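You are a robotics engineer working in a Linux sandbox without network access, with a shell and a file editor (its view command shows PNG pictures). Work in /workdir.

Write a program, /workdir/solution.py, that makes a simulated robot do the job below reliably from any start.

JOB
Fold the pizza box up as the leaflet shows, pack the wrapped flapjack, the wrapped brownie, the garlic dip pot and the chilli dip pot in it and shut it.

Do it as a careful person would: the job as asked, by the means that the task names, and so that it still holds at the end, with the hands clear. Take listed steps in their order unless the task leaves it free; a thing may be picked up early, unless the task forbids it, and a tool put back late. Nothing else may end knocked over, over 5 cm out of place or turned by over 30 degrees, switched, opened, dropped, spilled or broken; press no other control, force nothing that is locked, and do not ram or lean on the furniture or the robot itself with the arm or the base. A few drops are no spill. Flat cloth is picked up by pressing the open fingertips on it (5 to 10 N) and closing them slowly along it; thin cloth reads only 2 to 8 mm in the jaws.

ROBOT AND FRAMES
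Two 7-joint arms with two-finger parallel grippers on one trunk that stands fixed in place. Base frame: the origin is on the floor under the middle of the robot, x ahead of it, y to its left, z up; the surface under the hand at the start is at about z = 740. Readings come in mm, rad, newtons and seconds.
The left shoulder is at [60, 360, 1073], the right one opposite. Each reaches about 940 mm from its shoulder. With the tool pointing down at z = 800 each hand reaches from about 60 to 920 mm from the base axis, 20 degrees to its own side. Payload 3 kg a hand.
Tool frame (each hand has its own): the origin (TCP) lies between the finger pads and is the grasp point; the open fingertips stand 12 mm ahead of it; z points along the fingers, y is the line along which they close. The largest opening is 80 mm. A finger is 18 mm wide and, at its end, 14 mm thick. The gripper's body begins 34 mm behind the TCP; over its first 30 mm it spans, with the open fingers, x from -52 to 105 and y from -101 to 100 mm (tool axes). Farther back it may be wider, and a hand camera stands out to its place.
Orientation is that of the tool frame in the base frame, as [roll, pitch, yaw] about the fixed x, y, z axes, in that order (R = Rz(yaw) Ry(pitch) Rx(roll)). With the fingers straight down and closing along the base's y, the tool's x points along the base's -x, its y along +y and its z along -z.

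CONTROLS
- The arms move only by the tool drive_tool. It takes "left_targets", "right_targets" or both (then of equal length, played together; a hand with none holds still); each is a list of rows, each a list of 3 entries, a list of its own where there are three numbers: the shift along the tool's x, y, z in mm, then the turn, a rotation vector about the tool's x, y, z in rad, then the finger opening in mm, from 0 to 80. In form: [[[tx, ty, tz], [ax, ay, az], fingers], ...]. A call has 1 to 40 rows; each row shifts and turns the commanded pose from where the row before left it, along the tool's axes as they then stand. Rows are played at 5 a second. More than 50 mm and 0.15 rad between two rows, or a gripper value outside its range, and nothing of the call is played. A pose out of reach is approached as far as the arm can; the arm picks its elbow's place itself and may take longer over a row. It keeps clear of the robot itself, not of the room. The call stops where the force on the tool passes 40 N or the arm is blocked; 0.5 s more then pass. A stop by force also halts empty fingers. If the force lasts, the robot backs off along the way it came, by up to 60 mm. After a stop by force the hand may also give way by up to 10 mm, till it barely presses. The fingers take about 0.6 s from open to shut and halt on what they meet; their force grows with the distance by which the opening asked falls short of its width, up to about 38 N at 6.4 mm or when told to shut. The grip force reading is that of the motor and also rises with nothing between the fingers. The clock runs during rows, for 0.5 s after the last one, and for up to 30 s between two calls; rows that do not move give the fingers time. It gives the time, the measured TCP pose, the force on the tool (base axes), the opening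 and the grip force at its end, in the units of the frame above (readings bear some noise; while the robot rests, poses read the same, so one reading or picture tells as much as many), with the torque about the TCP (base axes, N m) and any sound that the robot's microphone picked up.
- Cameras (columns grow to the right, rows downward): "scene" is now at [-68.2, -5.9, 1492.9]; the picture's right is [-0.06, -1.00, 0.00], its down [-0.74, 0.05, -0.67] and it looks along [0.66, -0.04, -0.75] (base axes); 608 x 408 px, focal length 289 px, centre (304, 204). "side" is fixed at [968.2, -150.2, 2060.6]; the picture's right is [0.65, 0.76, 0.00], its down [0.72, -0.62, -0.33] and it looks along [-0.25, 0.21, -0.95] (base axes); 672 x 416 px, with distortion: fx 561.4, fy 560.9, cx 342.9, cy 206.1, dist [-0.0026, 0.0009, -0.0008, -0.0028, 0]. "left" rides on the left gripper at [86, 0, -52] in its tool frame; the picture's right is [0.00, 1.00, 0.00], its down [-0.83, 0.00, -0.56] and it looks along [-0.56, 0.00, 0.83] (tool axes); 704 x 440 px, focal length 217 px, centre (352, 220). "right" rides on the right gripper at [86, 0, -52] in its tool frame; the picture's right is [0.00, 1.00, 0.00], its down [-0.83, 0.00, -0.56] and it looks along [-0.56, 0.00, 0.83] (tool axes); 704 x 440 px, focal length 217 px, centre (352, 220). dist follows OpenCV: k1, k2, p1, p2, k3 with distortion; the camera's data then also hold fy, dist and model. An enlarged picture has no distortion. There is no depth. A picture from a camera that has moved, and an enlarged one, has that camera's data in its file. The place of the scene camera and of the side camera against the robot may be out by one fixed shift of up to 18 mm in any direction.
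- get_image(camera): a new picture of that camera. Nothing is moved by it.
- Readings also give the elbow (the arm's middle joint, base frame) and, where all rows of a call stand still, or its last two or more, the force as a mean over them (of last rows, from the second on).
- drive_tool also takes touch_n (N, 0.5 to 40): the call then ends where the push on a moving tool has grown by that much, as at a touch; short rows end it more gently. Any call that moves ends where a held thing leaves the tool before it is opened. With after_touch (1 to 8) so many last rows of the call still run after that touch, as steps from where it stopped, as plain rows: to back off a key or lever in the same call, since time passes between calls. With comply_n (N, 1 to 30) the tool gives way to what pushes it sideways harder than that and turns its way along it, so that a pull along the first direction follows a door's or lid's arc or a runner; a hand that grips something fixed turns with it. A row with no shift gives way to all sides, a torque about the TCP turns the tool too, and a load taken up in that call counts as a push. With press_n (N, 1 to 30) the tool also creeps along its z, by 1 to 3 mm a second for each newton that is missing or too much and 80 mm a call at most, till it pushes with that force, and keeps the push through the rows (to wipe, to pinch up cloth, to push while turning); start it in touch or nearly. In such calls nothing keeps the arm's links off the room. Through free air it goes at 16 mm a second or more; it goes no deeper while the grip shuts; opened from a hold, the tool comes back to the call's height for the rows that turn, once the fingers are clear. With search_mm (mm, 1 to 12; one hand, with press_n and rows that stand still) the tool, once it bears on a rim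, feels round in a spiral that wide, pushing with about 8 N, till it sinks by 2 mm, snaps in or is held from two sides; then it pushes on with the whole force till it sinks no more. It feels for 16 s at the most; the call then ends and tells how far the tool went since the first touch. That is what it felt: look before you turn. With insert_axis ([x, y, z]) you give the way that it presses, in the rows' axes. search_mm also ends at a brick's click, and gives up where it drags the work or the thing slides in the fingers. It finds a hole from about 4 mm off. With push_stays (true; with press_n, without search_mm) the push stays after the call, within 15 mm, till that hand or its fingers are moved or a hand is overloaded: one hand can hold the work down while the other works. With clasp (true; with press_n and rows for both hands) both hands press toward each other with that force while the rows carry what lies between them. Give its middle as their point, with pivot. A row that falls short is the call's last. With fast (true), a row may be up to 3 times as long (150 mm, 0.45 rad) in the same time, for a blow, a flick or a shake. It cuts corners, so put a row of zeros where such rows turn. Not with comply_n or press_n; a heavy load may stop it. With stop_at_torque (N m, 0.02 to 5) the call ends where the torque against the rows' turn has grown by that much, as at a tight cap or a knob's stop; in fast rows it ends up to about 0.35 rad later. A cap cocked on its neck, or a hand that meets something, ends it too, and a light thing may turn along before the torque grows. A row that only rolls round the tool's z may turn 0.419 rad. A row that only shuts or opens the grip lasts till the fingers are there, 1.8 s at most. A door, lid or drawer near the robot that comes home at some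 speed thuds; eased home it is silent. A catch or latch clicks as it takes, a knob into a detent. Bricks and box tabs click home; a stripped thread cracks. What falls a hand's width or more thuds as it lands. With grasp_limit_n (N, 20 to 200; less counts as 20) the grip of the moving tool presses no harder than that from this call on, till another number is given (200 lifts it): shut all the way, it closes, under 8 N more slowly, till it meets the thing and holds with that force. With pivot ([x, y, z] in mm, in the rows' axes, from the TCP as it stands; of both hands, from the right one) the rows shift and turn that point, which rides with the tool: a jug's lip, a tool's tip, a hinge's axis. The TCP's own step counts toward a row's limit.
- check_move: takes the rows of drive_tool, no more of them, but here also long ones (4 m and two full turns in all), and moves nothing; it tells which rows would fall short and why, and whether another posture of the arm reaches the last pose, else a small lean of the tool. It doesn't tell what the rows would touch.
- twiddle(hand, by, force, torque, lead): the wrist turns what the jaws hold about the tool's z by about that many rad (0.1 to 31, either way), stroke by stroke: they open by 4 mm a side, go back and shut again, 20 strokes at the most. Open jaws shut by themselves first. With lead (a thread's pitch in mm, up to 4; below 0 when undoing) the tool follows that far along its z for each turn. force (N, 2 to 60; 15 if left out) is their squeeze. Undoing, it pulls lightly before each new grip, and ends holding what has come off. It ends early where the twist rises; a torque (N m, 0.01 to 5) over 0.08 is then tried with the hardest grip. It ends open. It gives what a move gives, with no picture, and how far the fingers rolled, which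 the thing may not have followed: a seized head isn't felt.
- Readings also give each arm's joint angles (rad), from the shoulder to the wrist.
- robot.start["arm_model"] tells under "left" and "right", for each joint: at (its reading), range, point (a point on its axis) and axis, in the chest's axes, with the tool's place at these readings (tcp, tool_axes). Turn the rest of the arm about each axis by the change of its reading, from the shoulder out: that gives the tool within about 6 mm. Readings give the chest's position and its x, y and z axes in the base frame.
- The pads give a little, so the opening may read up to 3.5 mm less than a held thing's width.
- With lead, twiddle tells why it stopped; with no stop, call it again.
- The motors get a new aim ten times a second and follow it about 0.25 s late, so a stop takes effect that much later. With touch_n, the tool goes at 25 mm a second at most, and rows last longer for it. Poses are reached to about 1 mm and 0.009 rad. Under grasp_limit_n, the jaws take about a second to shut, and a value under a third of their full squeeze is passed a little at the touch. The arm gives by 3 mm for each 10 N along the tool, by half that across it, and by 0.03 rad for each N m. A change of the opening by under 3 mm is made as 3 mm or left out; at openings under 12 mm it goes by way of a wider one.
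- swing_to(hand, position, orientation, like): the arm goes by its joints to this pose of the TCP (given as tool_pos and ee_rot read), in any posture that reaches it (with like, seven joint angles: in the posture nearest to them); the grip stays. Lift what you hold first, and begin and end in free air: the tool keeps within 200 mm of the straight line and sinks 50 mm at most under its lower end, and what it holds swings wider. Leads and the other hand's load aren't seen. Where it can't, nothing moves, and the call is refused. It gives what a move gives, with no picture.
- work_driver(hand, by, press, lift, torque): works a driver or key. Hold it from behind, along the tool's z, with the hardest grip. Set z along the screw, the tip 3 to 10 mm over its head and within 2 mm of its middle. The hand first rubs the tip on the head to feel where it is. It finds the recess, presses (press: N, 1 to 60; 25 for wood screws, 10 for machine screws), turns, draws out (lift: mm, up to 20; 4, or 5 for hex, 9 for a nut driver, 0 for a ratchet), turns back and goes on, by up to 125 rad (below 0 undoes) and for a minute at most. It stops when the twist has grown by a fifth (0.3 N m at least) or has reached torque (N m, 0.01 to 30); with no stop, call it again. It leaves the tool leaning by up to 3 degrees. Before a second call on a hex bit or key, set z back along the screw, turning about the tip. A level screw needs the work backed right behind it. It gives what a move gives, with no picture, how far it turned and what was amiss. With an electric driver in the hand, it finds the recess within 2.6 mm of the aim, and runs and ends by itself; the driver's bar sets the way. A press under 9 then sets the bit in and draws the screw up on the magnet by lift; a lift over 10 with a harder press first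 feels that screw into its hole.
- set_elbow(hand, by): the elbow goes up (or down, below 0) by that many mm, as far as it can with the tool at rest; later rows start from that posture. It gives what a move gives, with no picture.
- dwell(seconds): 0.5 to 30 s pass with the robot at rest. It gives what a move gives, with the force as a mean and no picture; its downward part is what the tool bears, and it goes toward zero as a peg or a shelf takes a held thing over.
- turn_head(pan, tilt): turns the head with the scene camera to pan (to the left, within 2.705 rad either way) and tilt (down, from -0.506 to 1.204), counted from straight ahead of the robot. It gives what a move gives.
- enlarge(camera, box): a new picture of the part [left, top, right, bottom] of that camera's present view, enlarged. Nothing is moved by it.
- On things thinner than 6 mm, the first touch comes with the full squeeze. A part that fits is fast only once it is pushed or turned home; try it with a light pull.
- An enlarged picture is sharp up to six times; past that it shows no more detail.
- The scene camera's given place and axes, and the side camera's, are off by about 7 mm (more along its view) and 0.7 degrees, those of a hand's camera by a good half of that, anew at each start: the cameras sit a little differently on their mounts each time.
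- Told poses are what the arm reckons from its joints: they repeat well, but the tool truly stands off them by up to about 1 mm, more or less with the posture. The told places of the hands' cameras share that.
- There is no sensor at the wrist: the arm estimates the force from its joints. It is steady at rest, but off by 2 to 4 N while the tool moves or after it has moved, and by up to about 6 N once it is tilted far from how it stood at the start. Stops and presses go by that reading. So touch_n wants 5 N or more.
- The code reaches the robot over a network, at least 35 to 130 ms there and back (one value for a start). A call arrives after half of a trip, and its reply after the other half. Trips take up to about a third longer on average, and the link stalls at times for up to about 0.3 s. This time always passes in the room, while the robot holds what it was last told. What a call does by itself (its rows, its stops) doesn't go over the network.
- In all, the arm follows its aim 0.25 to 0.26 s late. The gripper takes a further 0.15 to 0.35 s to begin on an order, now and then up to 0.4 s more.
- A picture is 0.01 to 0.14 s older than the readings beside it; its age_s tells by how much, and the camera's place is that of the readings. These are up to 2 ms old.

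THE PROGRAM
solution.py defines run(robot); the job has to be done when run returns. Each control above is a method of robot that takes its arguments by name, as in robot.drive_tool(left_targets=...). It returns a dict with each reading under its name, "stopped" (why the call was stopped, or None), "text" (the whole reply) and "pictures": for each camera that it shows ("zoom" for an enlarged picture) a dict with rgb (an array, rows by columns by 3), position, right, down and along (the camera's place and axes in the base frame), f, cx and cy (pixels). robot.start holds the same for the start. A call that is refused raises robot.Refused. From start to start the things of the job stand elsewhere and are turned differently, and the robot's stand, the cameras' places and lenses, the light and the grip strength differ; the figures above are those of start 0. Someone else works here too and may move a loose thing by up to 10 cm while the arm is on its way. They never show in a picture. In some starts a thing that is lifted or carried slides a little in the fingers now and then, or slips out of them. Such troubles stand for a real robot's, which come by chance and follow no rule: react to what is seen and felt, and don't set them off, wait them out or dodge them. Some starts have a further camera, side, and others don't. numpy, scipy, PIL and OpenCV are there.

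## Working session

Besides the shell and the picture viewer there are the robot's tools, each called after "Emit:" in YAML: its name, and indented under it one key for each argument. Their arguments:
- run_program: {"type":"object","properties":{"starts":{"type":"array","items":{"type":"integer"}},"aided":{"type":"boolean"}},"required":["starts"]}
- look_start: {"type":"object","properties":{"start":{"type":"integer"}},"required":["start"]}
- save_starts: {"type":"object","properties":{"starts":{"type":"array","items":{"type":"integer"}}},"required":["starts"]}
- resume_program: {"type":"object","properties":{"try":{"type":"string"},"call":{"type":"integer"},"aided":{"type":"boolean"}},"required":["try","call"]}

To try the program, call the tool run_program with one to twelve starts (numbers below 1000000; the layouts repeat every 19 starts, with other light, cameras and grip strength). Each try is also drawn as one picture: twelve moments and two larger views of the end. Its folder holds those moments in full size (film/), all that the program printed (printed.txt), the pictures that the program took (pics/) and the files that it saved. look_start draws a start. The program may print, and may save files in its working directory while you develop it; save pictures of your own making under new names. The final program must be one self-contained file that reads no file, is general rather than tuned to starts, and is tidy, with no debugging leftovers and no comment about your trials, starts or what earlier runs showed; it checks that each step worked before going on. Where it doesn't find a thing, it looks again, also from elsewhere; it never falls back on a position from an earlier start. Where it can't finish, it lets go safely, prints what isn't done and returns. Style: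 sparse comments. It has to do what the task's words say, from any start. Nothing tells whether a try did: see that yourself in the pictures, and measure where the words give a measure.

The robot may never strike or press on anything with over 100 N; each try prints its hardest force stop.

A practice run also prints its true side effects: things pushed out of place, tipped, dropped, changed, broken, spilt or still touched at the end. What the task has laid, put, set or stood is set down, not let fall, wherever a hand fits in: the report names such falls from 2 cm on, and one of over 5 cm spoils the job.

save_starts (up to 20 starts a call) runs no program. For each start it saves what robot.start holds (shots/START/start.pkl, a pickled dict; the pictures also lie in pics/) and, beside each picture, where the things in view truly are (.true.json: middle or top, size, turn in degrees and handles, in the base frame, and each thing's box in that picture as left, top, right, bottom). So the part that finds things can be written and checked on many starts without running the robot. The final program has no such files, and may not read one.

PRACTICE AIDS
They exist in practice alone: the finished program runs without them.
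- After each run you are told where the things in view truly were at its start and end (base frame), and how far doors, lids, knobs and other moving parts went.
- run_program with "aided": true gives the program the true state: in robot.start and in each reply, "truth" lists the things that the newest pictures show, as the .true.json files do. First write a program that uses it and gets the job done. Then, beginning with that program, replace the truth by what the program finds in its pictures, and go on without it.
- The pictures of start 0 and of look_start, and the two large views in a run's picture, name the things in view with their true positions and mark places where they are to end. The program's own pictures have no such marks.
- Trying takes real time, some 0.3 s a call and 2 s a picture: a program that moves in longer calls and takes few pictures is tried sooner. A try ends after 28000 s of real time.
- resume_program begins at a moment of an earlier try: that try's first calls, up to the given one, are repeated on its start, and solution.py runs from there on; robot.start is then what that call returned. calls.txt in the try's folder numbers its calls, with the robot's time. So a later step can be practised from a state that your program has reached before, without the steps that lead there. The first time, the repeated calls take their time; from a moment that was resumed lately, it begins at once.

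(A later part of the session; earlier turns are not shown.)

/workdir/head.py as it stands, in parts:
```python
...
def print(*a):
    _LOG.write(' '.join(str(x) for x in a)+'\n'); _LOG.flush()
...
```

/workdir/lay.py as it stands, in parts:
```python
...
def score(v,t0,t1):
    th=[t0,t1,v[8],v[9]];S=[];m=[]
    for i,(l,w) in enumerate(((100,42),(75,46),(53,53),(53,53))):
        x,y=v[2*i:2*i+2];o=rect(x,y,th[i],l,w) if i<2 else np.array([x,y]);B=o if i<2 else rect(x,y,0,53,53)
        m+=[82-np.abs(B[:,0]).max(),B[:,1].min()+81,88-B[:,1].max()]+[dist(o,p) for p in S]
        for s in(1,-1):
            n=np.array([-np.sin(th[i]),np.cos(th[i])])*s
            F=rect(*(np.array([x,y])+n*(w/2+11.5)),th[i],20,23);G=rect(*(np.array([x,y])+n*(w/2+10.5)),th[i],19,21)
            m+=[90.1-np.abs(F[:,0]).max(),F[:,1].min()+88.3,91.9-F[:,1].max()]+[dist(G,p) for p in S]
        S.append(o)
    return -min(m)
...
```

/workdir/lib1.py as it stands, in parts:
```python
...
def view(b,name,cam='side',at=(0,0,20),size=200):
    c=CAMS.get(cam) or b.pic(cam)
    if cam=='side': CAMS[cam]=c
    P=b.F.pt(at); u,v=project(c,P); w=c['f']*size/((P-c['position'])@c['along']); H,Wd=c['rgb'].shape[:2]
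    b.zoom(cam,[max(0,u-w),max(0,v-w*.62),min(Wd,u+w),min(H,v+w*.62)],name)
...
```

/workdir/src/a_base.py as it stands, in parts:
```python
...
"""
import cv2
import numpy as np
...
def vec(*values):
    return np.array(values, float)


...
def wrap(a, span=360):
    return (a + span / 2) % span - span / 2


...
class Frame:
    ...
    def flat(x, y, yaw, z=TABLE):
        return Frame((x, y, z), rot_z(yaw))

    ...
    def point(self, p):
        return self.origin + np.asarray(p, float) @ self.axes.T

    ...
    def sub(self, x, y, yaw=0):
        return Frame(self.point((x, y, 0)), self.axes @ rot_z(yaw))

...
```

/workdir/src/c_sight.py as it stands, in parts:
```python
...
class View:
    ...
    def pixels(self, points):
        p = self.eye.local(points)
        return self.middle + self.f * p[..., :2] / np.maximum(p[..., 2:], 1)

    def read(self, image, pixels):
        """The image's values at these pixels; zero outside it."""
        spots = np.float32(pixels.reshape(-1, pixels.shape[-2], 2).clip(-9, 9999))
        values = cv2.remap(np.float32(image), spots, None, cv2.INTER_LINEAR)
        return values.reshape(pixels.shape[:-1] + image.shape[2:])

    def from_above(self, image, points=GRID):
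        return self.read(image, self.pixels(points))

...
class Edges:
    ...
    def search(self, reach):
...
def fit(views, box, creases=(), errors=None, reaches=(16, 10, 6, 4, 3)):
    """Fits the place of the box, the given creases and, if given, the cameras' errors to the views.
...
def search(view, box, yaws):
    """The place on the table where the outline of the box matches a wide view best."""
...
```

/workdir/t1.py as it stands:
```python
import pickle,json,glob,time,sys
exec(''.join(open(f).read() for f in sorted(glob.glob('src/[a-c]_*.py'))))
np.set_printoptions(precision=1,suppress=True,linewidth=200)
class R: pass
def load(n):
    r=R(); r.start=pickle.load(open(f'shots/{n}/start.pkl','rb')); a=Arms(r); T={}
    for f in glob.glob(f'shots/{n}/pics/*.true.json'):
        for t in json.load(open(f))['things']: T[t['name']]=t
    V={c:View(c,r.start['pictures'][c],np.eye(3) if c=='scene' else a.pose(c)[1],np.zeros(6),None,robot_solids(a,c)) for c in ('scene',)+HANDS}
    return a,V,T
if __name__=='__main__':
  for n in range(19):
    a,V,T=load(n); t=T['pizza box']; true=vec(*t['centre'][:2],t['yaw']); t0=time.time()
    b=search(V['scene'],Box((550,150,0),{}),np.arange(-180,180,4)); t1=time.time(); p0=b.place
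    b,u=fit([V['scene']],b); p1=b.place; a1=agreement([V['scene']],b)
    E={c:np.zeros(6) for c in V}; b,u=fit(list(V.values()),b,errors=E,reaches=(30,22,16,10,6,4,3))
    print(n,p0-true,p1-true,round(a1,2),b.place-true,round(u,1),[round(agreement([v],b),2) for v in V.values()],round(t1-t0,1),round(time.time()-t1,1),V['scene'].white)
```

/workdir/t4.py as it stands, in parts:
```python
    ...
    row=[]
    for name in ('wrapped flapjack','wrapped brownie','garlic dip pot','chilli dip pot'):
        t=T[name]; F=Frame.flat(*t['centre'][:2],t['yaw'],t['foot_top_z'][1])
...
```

View /workdir/v/a.png

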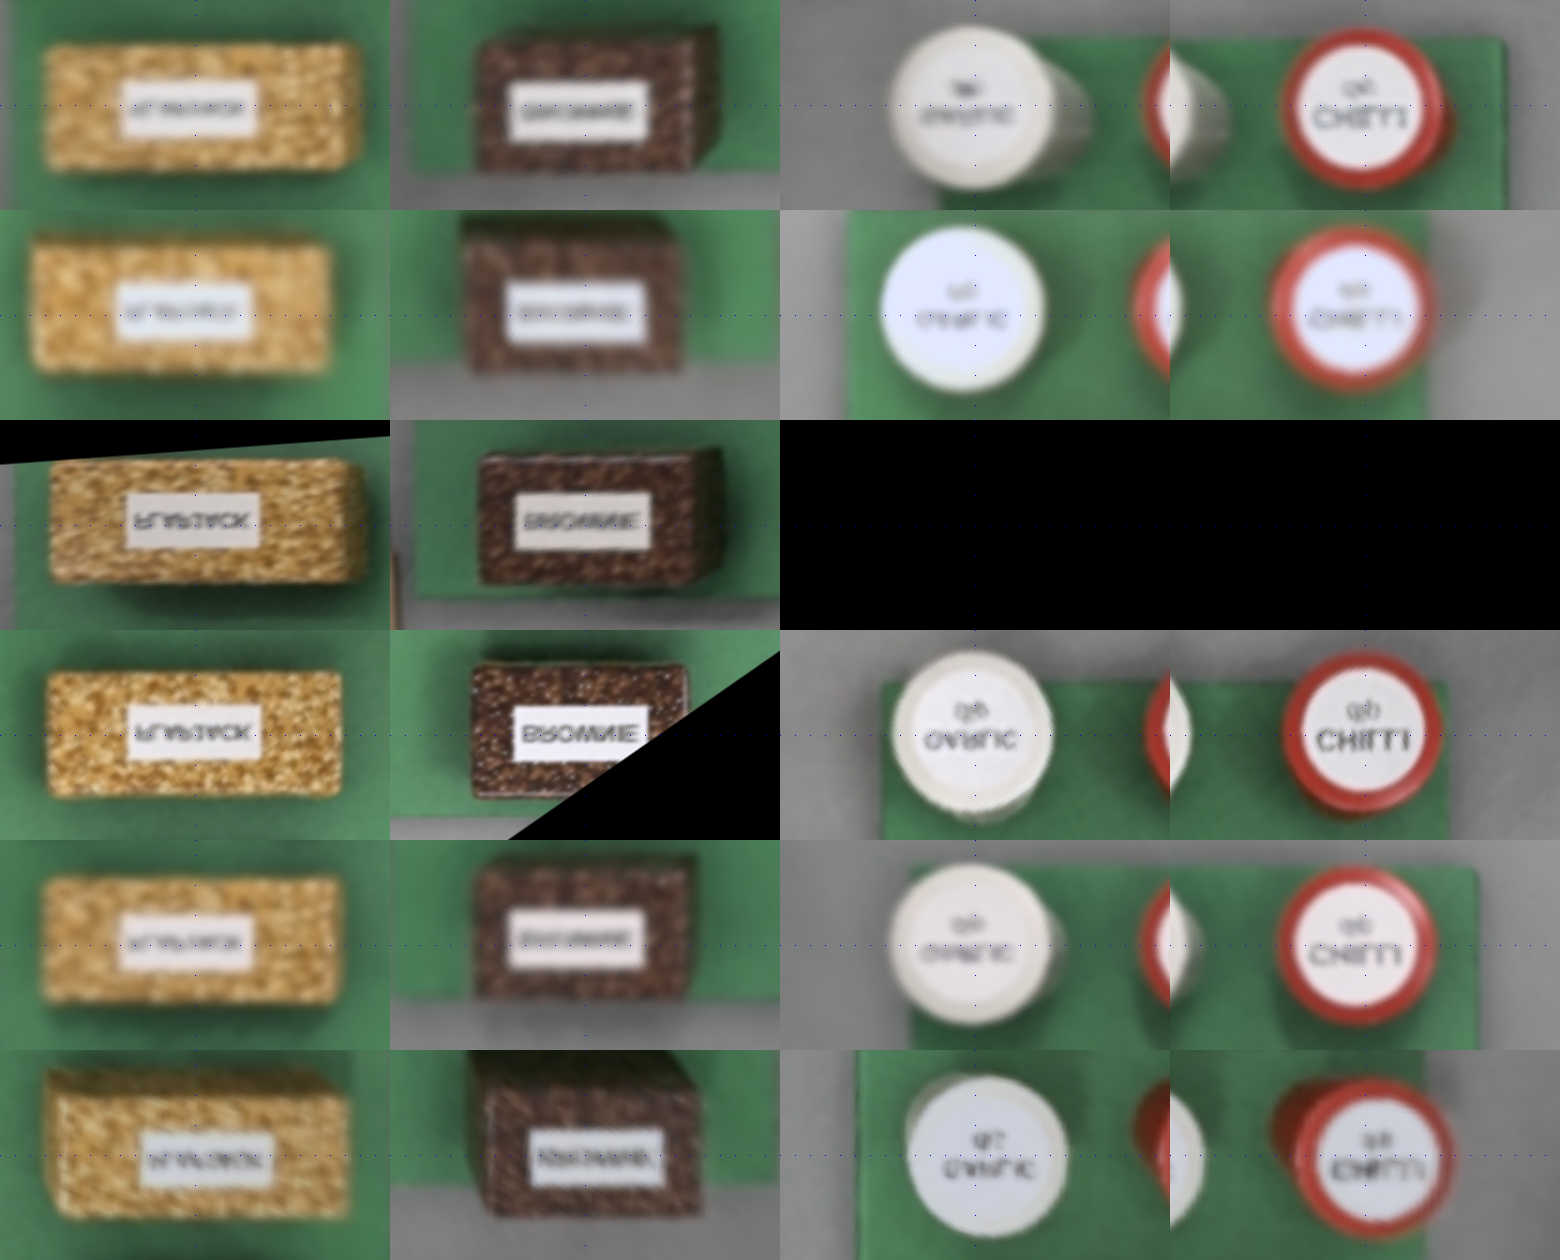

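```bash
cd /workdir && cat >> src/c_sight.py <<'EOF'


class Food(NamedTuple):
    length: float
    width: float
    height: float
    label: tuple
    colour: tuple
    spot: tuple

    def template(self, cell):
        """The top face with its white label and a rim of background, in brightness against the table."""
        x, y = np.meshgrid(*[np.arange(-(n // cell), n // cell + 1) * cell
                             for n in (self.length / 2 + 4, self.width / 2 + 4)], indexing='ij')

        def inside(length, width):
            depth = width / 2 - np.hypot(x, y) if length == width else np.minimum(length / 2 - abs(x), width / 2 - abs(y))
            return np.clip(depth / max(cell, 1.5) + .5, 0, 1)[..., None]
        top, label = inside(self.length, self.width), inside(*self.label)
        picture = (.6, .85, .65) * (1 - top) + self.colour * (top - label) + (1.55 - .3 * inside(34, 8)) * label
        return np.float32(np.sqrt(picture)), np.float32(.3 * top + .7 * inside(*np.add(self.label, 12)) + .05)[..., 0]


FOOD = {
    'wrapped flapjack': Food(100, 42, 22, (45, 19), (1.38, 1.1, .7), (-32, 33, 90)),
    'wrapped brownie': Food(75, 46, 26, (45, 19), (.62, .47, .41), (38, -36, 90)),
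    'garlic dip pot': Food(53, 53, 30, (53, 53), (1.55, 1.55, 1.55), (-36, -49, 60)),
    'chilli dip pot': Food(53, 53, 30, (41, 41), (1.2, .43, .36), (39, 42, -50)),
}
BOARD = 10


def match_food(view, food, guess, span, cell, turns):
    """The frame under the food near the guess, and how badly the view differs from it."""
    template, weight = food.template(cell)
    x, y = np.meshgrid(*[np.arange(-(span // cell + n // 2), span // cell + n // 2 + 1) * cell for n in weight.shape],
                       indexing='ij')
    points, best = np.dstack([x, y, np.full_like(x, food.height)]), (guess, np.inf)
    for turn in turns if food.length != food.width else (0,):
        frame = guess.sub(0, 0, turn)
        picture = np.sqrt(view.from_above(view.rgb, frame.point(points)))
        misfit = cv2.matchTemplate(picture, template, cv2.TM_SQDIFF, mask=np.sqrt(weight)) / weight.sum()
        if misfit.min() < best[1]:
            best = frame.sub(*np.multiply(np.unravel_index(misfit.argmin(), misfit.shape), cell)
                             - span // cell * cell), misfit.min()
    return best
EOF
sed -i 's/^import cv2$/from typing import NamedTuple\n\nimport cv2/' src/a_base.py
cat > t5.py <<'EOF'
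exec(open('t1.py').read().split("if __name__")[0])
for n in range(19):
    a,V,T=load(n); t=T['pizza box']; true=vec(*t['centre'][:2],t['yaw'])
    b=search(V['scene'],Box((550,150,0),{}),true[2:])
    E={c:np.zeros(6) for c in V}; b,u=fit(list(V.values()),b,errors=E,reaches=(30,22,16,10,6,4,3)); o=[]; t0=time.time()
    for name,food in FOOD.items():
        t=T[name]; true=vec(*t['centre'][:2],t['yaw'])
        F,m=match_food(V['scene'],food,Frame.flat(550,-50,0,750),400,3,range(-90,90,15)); d=F.place-true; d[2]=wrap(d[2],180)*(name[0]=='w')
        v=V['scene']; keep=v.rgb.copy(); cv2.circle(v.rgb,tuple(map(int,v.pixels(F.point((0,0,food.height))))),12,(.5,.85,.55),-1)
        m2=match_food(v,food,Frame.flat(550,-50,0,750),400,3,range(-90,90,15))[1]; v.rgb=keep
        G,m3=match_food(V['right'],food,F,20,1,range(-12,13,2)); e=G.place-true; e[2]=wrap(e[2],180)*(name[0]=='w')
        o.append(f"{np.hypot(*d[:2]):.0f},{d[2]:.0f} {m*1000:.0f}/{m2*1000:.0f} > {np.hypot(*e[:2]):.0f},{e[2]:.0f} {m3*1000:.0f}")
    print(n,' | '.join(o),round(time.time()-t0,1))
EOF
python3 t5.py
sed -e 's/82-np.abs(B\[:,0\]).max(),B\[:,1\].min()+81,88-B\[:,1\].max()\]/83-np.abs(B[:,0]).max(),B[:,1].min()+81,86-B[:,1].max(),dist(o,rect(-80,-58,0,20,20))+2]/' lay.py > lay2.py; timeout 500 python3 lay2.py
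```

```text
0 4,2 16/42 > 2,0 14 | 3,2 45/106 > 4,0 24 | 0,-0 25/68 > 1,-0 26 | 3,-0 53/112 > 2,-0 31 1.7
1 2,-7 23/38 > 2,-1 23 | 2,-7 55/98 > 2,-1 39 | 2,0 30/68 > 1,0 35 | 1,0 54/116 > 1,0 39 1.6
2 8,-5 27/41 > 8,-1 25 | 10,-5 35/113 > 9,1 19 | 9,-0 22/70 > 7,-0 19 | 9,-0 48/104 > 9,-0 32 1.7
3 1,0 13/45 > 3,0 15 | 4,0 36/116 > 3,0 19 | 3,-0 25/69 > 2,-0 24 | 3,-0 35/109 > 3,-0 44 1.6
4 3,6 22/42 > 2,0 21 | 4,6 37/109 > 4,0 17 | 1,-0 19/67 > 23,-0 224 | 3,-0 31/108 > 31,-0 3351 1.7
5 2,5 29/39 > 2,-1 26 | 0,5 34/116 > 1,1 19 | 2,-0 20/71 > 2,-0 27 | 2,-0 35/104 > 2,-0 42 1.7
6 3,7 22/52 > 3,-1 13 | 2,7 41/110 > 3,-1 24 | 6,-0 19/79 > 4,-0 18 | 5,-0 48/95 > 4,-0 41 1.7
7 4,0 11/45 > 4,0 22 | 3,0 30/101 > 4,0 44 | 4,0 30/67 > 5,0 43 | 5,0 63/113 > 4,0 77 1.7
8 1,6 20/40 > 1,0 15 | 2,6 33/115 > 1,0 17 | 4,0 25/68 > 3,0 19 | 1,0 39/103 > 1,0 36 1.7
9 505,-49 40/40 > 477,-61 3528 | 1,-4 35/105 > 1,0 25 | 3,0 20/73 > 30,0 3920 | 2,0 37/117 > 29,0 3429 1.8
10 5,3 19/41 > 5,1 16 | 3,3 36/117 > 5,1 27 | 4,0 23/70 > 4,0 22 | 4,0 50/118 > 4,0 41 1.7
11 3,-7 21/45 > 2,-1 28 | 3,8 51/119 > 3,0 22 | 2,0 32/64 > 1,0 49 | 4,0 69/100 > 2,0 74 1.7
12 1,-5 18/38 > 1,-1 24 | 4,-5 35/112 > 4,-9 252 | 1,0 31/66 > 1,0 28 | 1,0 40/110 > 2,0 26 1.7
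13 4,3 27/40 > 2,-1 19 | 2,3 26/116 > 1,1 22 | 3,-0 16/68 > 1,-0 85 | 1,-0 35/107 > 0,-0 138 1.7
14 4,-4 16/53 > 2,0 14 | 3,-4 32/113 > 2,0 20 | 4,-0 20/69 > 3,-0 20 | 4,-0 51/115 > 3,-0 42 1.6
15 4,3 25/45 > 4,1 17 | 3,3 43/99 > 4,-1 26 | 3,0 29/68 > 2,0 21 | 1,0 71/123 > 3,0 31 1.6
16 5,5 16/38 > 3,1 15 | 4,5 28/109 > 4,-1 22 | 4,0 34/65 > 4,0 13 | 4,0 67/115 > 4,0 24 1.7
17 5,3 17/50 > 2,-1 15 | 5,3 34/118 > 2,-1 24 | 1,-0 15/76 > 1,-0 19 | 3,-0 32/102 > 2,-0 40 1.7
18 4,-1 12/39 > 5,1 17 | 6,-1 41/105 > 5,1 27 | 4,0 34/62 > 3,0 23 | 4,0 60/114 > 4,0 37 1.7
[0. 0.] 4.3 [ 29.  43.  41. -37. -52.  36. -31. -30.] [ 29. -38.]
[ 0. 90.] 4.3 [ 29.  43.  32. -31. -52.  37. -45. -33.] [ -4. -36.]
[90.  0.] 4.7 [ 35.  31. -36.  39. -31. -21.  28. -50.] [ 66. -73.]
[90. 90.] 4.7 [-40.  31.  39. -30. -36. -50.  31.  49.] [63. 54.]
```

```bash
cd /workdir && python3 - <<'EOF'
s=open('src/c_sight.py').read()
s=s[:s.index('class Food(')]+'''class Food(NamedTuple):
    size: tuple
    height: float
    label: tuple
    colour: tuple
    spot: tuple

    @property
    def round(self):
        return self.size[0] == self.size[1]

    def depth(self, size, x, y):
        return size[0] / 2 - np.hypot(x, y) if self.round else np.minimum(size[0] / 2 - abs(x), size[1] / 2 - abs(y))


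# top face, height, white label, colour against the table, place in the box
FOOD = {
    'wrapped flapjack': Food((100, 42), 22, (45, 19), (1.38, 1.1, .7), (-39, 30, 90)),
    'wrapped brownie': Food((75, 46), 26, (45, 19), (.62, .47, .41), (39, -31, 90)),
    'garlic dip pot': Food((53, 53), 30, (53, 53), (1.55, 1.55, 1.55), (-36, -51, 63)),
    'chilli dip pot': Food((53, 53), 30, (41, 41), (1.2, .5, .43), (33, 47, 54)),
}
BOARD = 10


def match_food(view, food, guess, span, cell, turns):
    """The frame under the food within `span` of the guess, and how well the view matches it, up to 1."""
    half = (np.add(food.size, 16) / 2 // cell).astype(int)
    x, y = np.meshgrid(*[np.arange(-n, n + 1) * cell for n in half], indexing='ij')
    label, top = food.depth(food.label, x, y), food.depth(food.size, x, y)
    pattern = np.float32(np.clip(label / max(cell, 1.5) + .5, 0, 1) - .2 * ((abs(x) < 17) & (abs(y) < 4)))
    band, window = np.float32((top > 1) & (top < 5)), np.float32(label > -6)
    x, y = np.meshgrid(*[np.arange(-n, n + 1) * cell for n in half + span // cell], indexing='ij')
    points, best = np.dstack([x, y, np.full(x.shape, food.height)]), (guess, 0)
    for turn in (0,) if food.round else turns:
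        frame = guess.sub(0, 0, turn)
        rgb = view.from_above(view.rgb, frame.point(points)) + 1e-3
        off = np.log(cv2.GaussianBlur(rgb, (0, 0), 1.2 / cell) / food.colour)
        tint = np.diff(off) / (.12 + .45 * abs(np.diff(np.log(food.colour))))
        alike = np.float32(np.exp(-(tint ** 4).sum(2) - (off[..., 0] / (.4 if food.label == food.size else .6)) ** 4))
        shape = cv2.matchTemplate(rgb[..., 2], pattern, cv2.TM_CCOEFF_NORMED, mask=window)
        body = cv2.matchTemplate(alike, band / band.sum(), cv2.TM_CCORR)
        score = np.nan_to_num(shape, posinf=0, neginf=0).clip(0, 1) * (body / .6).clip(0, 1)
        if score.max() > best[1]:
            shift = (np.unravel_index(score.argmax(), score.shape) - vec(span // cell)) * cell
            best = frame.sub(*shift), score.max()
    return best
'''
open('src/c_sight.py','w').write(s)
EOF
sed -i 's/\*1000/*100/g' t5.py; python3 t5.py
```

```text
0 4,2 91/68 > 2,0 95 | 3,2 87/52 > 4,0 95 | 0,-0 91/57 > 1,-0 91 | 3,-0 48/39 > 2,-0 97 2.0
1 2,-7 85/74 > 1,1 94 | 372,68 61/56 > 376,68 24 | 2,0 90/54 > 1,0 94 | 260,0 52/50 > 262,0 32 2.0
2 8,-5 86/73 > 9,1 94 | 182,-65 73/52 > 172,-57 54 | 9,-0 90/55 > 7,-0 92 | 241,-0 56/49 > 249,-0 38 2.0
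3 4,0 91/72 > 3,0 95 | 4,0 90/58 > 4,0 96 | 3,-0 89/52 > 2,-0 93 | 0,-0 68/47 > 3,-0 95 2.0
4 3,6 89/74 > 3,0 94 | 4,-9 87/56 > 3,-1 97 | 1,-0 91/55 > 22,-0 37 | 3,-0 79/45 > 20,-0 0 2.0
5 2,5 89/70 > 1,1 93 | 0,5 87/69 > 1,1 95 | 2,-0 91/56 > 2,-0 88 | 5,-0 60/45 > 2,-0 92 2.0
6 3,7 88/66 > 3,-1 94 | 6,7 61/49 > 4,-1 95 | 6,-0 92/51 > 4,-0 92 | 174,-0 48/47 > 176,-0 39 2.1
7 4,0 92/71 > 4,0 94 | 3,0 77/45 > 4,0 94 | 4,0 91/56 > 5,0 95 | 5,0 52/49 > 4,0 95 2.0
8 3,6 89/70 > 1,0 95 | 3,6 76/49 > 1,0 97 | 4,0 90/52 > 3,0 92 | 1,0 70/46 > 1,0 94 2.1
9 2,-4 90/66 > 2,0 94 | 1,-4 81/53 > 1,0 97 | 3,0 91/59 > 3,0 0 | 2,0 85/41 > 2,0 0 2.1
10 5,3 91/67 > 4,-1 94 | 3,3 69/45 > 5,1 96 | 4,0 92/65 > 4,0 93 | 5,0 66/49 > 4,0 96 2.1
11 3,-7 88/67 > 2,-1 94 | 3,8 87/45 > 3,0 95 | 2,0 93/57 > 1,0 94 | 1,0 60/49 > 2,0 93 2.0
12 2,-5 88/76 > 1,-1 93 | 3,10 68/54 > 2,0 84 | 1,0 91/60 > 1,0 95 | 1,0 73/47 > 2,0 95 2.1
13 4,3 86/72 > 1,1 95 | 2,3 90/64 > 1,-1 97 | 3,-0 93/50 > 2,-0 86 | 4,-0 77/43 > 2,-0 94 2.1
14 2,-4 88/70 > 2,0 95 | 3,-4 62/47 > 2,0 96 | 4,-0 92/57 > 3,-0 95 | 6,-0 55/44 > 3,-0 94 2.1
15 4,3 90/66 > 4,1 93 | 6,3 57/55 > 4,-1 95 | 4,0 91/62 > 2,0 91 | 316,0 55/50 > 319,0 34 2.1
16 5,5 91/65 > 4,1 94 | 3,-10 60/45 > 4,0 96 | 4,0 93/59 > 4,0 96 | 4,0 59/53 > 4,0 95 2.1
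17 5,3 91/65 > 3,-1 95 | 5,3 92/58 > 2,-1 96 | 1,-0 93/50 > 1,-0 95 | 3,-0 78/46 > 2,-0 95 2.1
18 4,-1 92/65 > 4,1 94 | 4,-1 87/58 > 4,1 96 | 4,0 91/67 > 3,0 96 | 4,0 59/47 > 4,0 96 2.0
```

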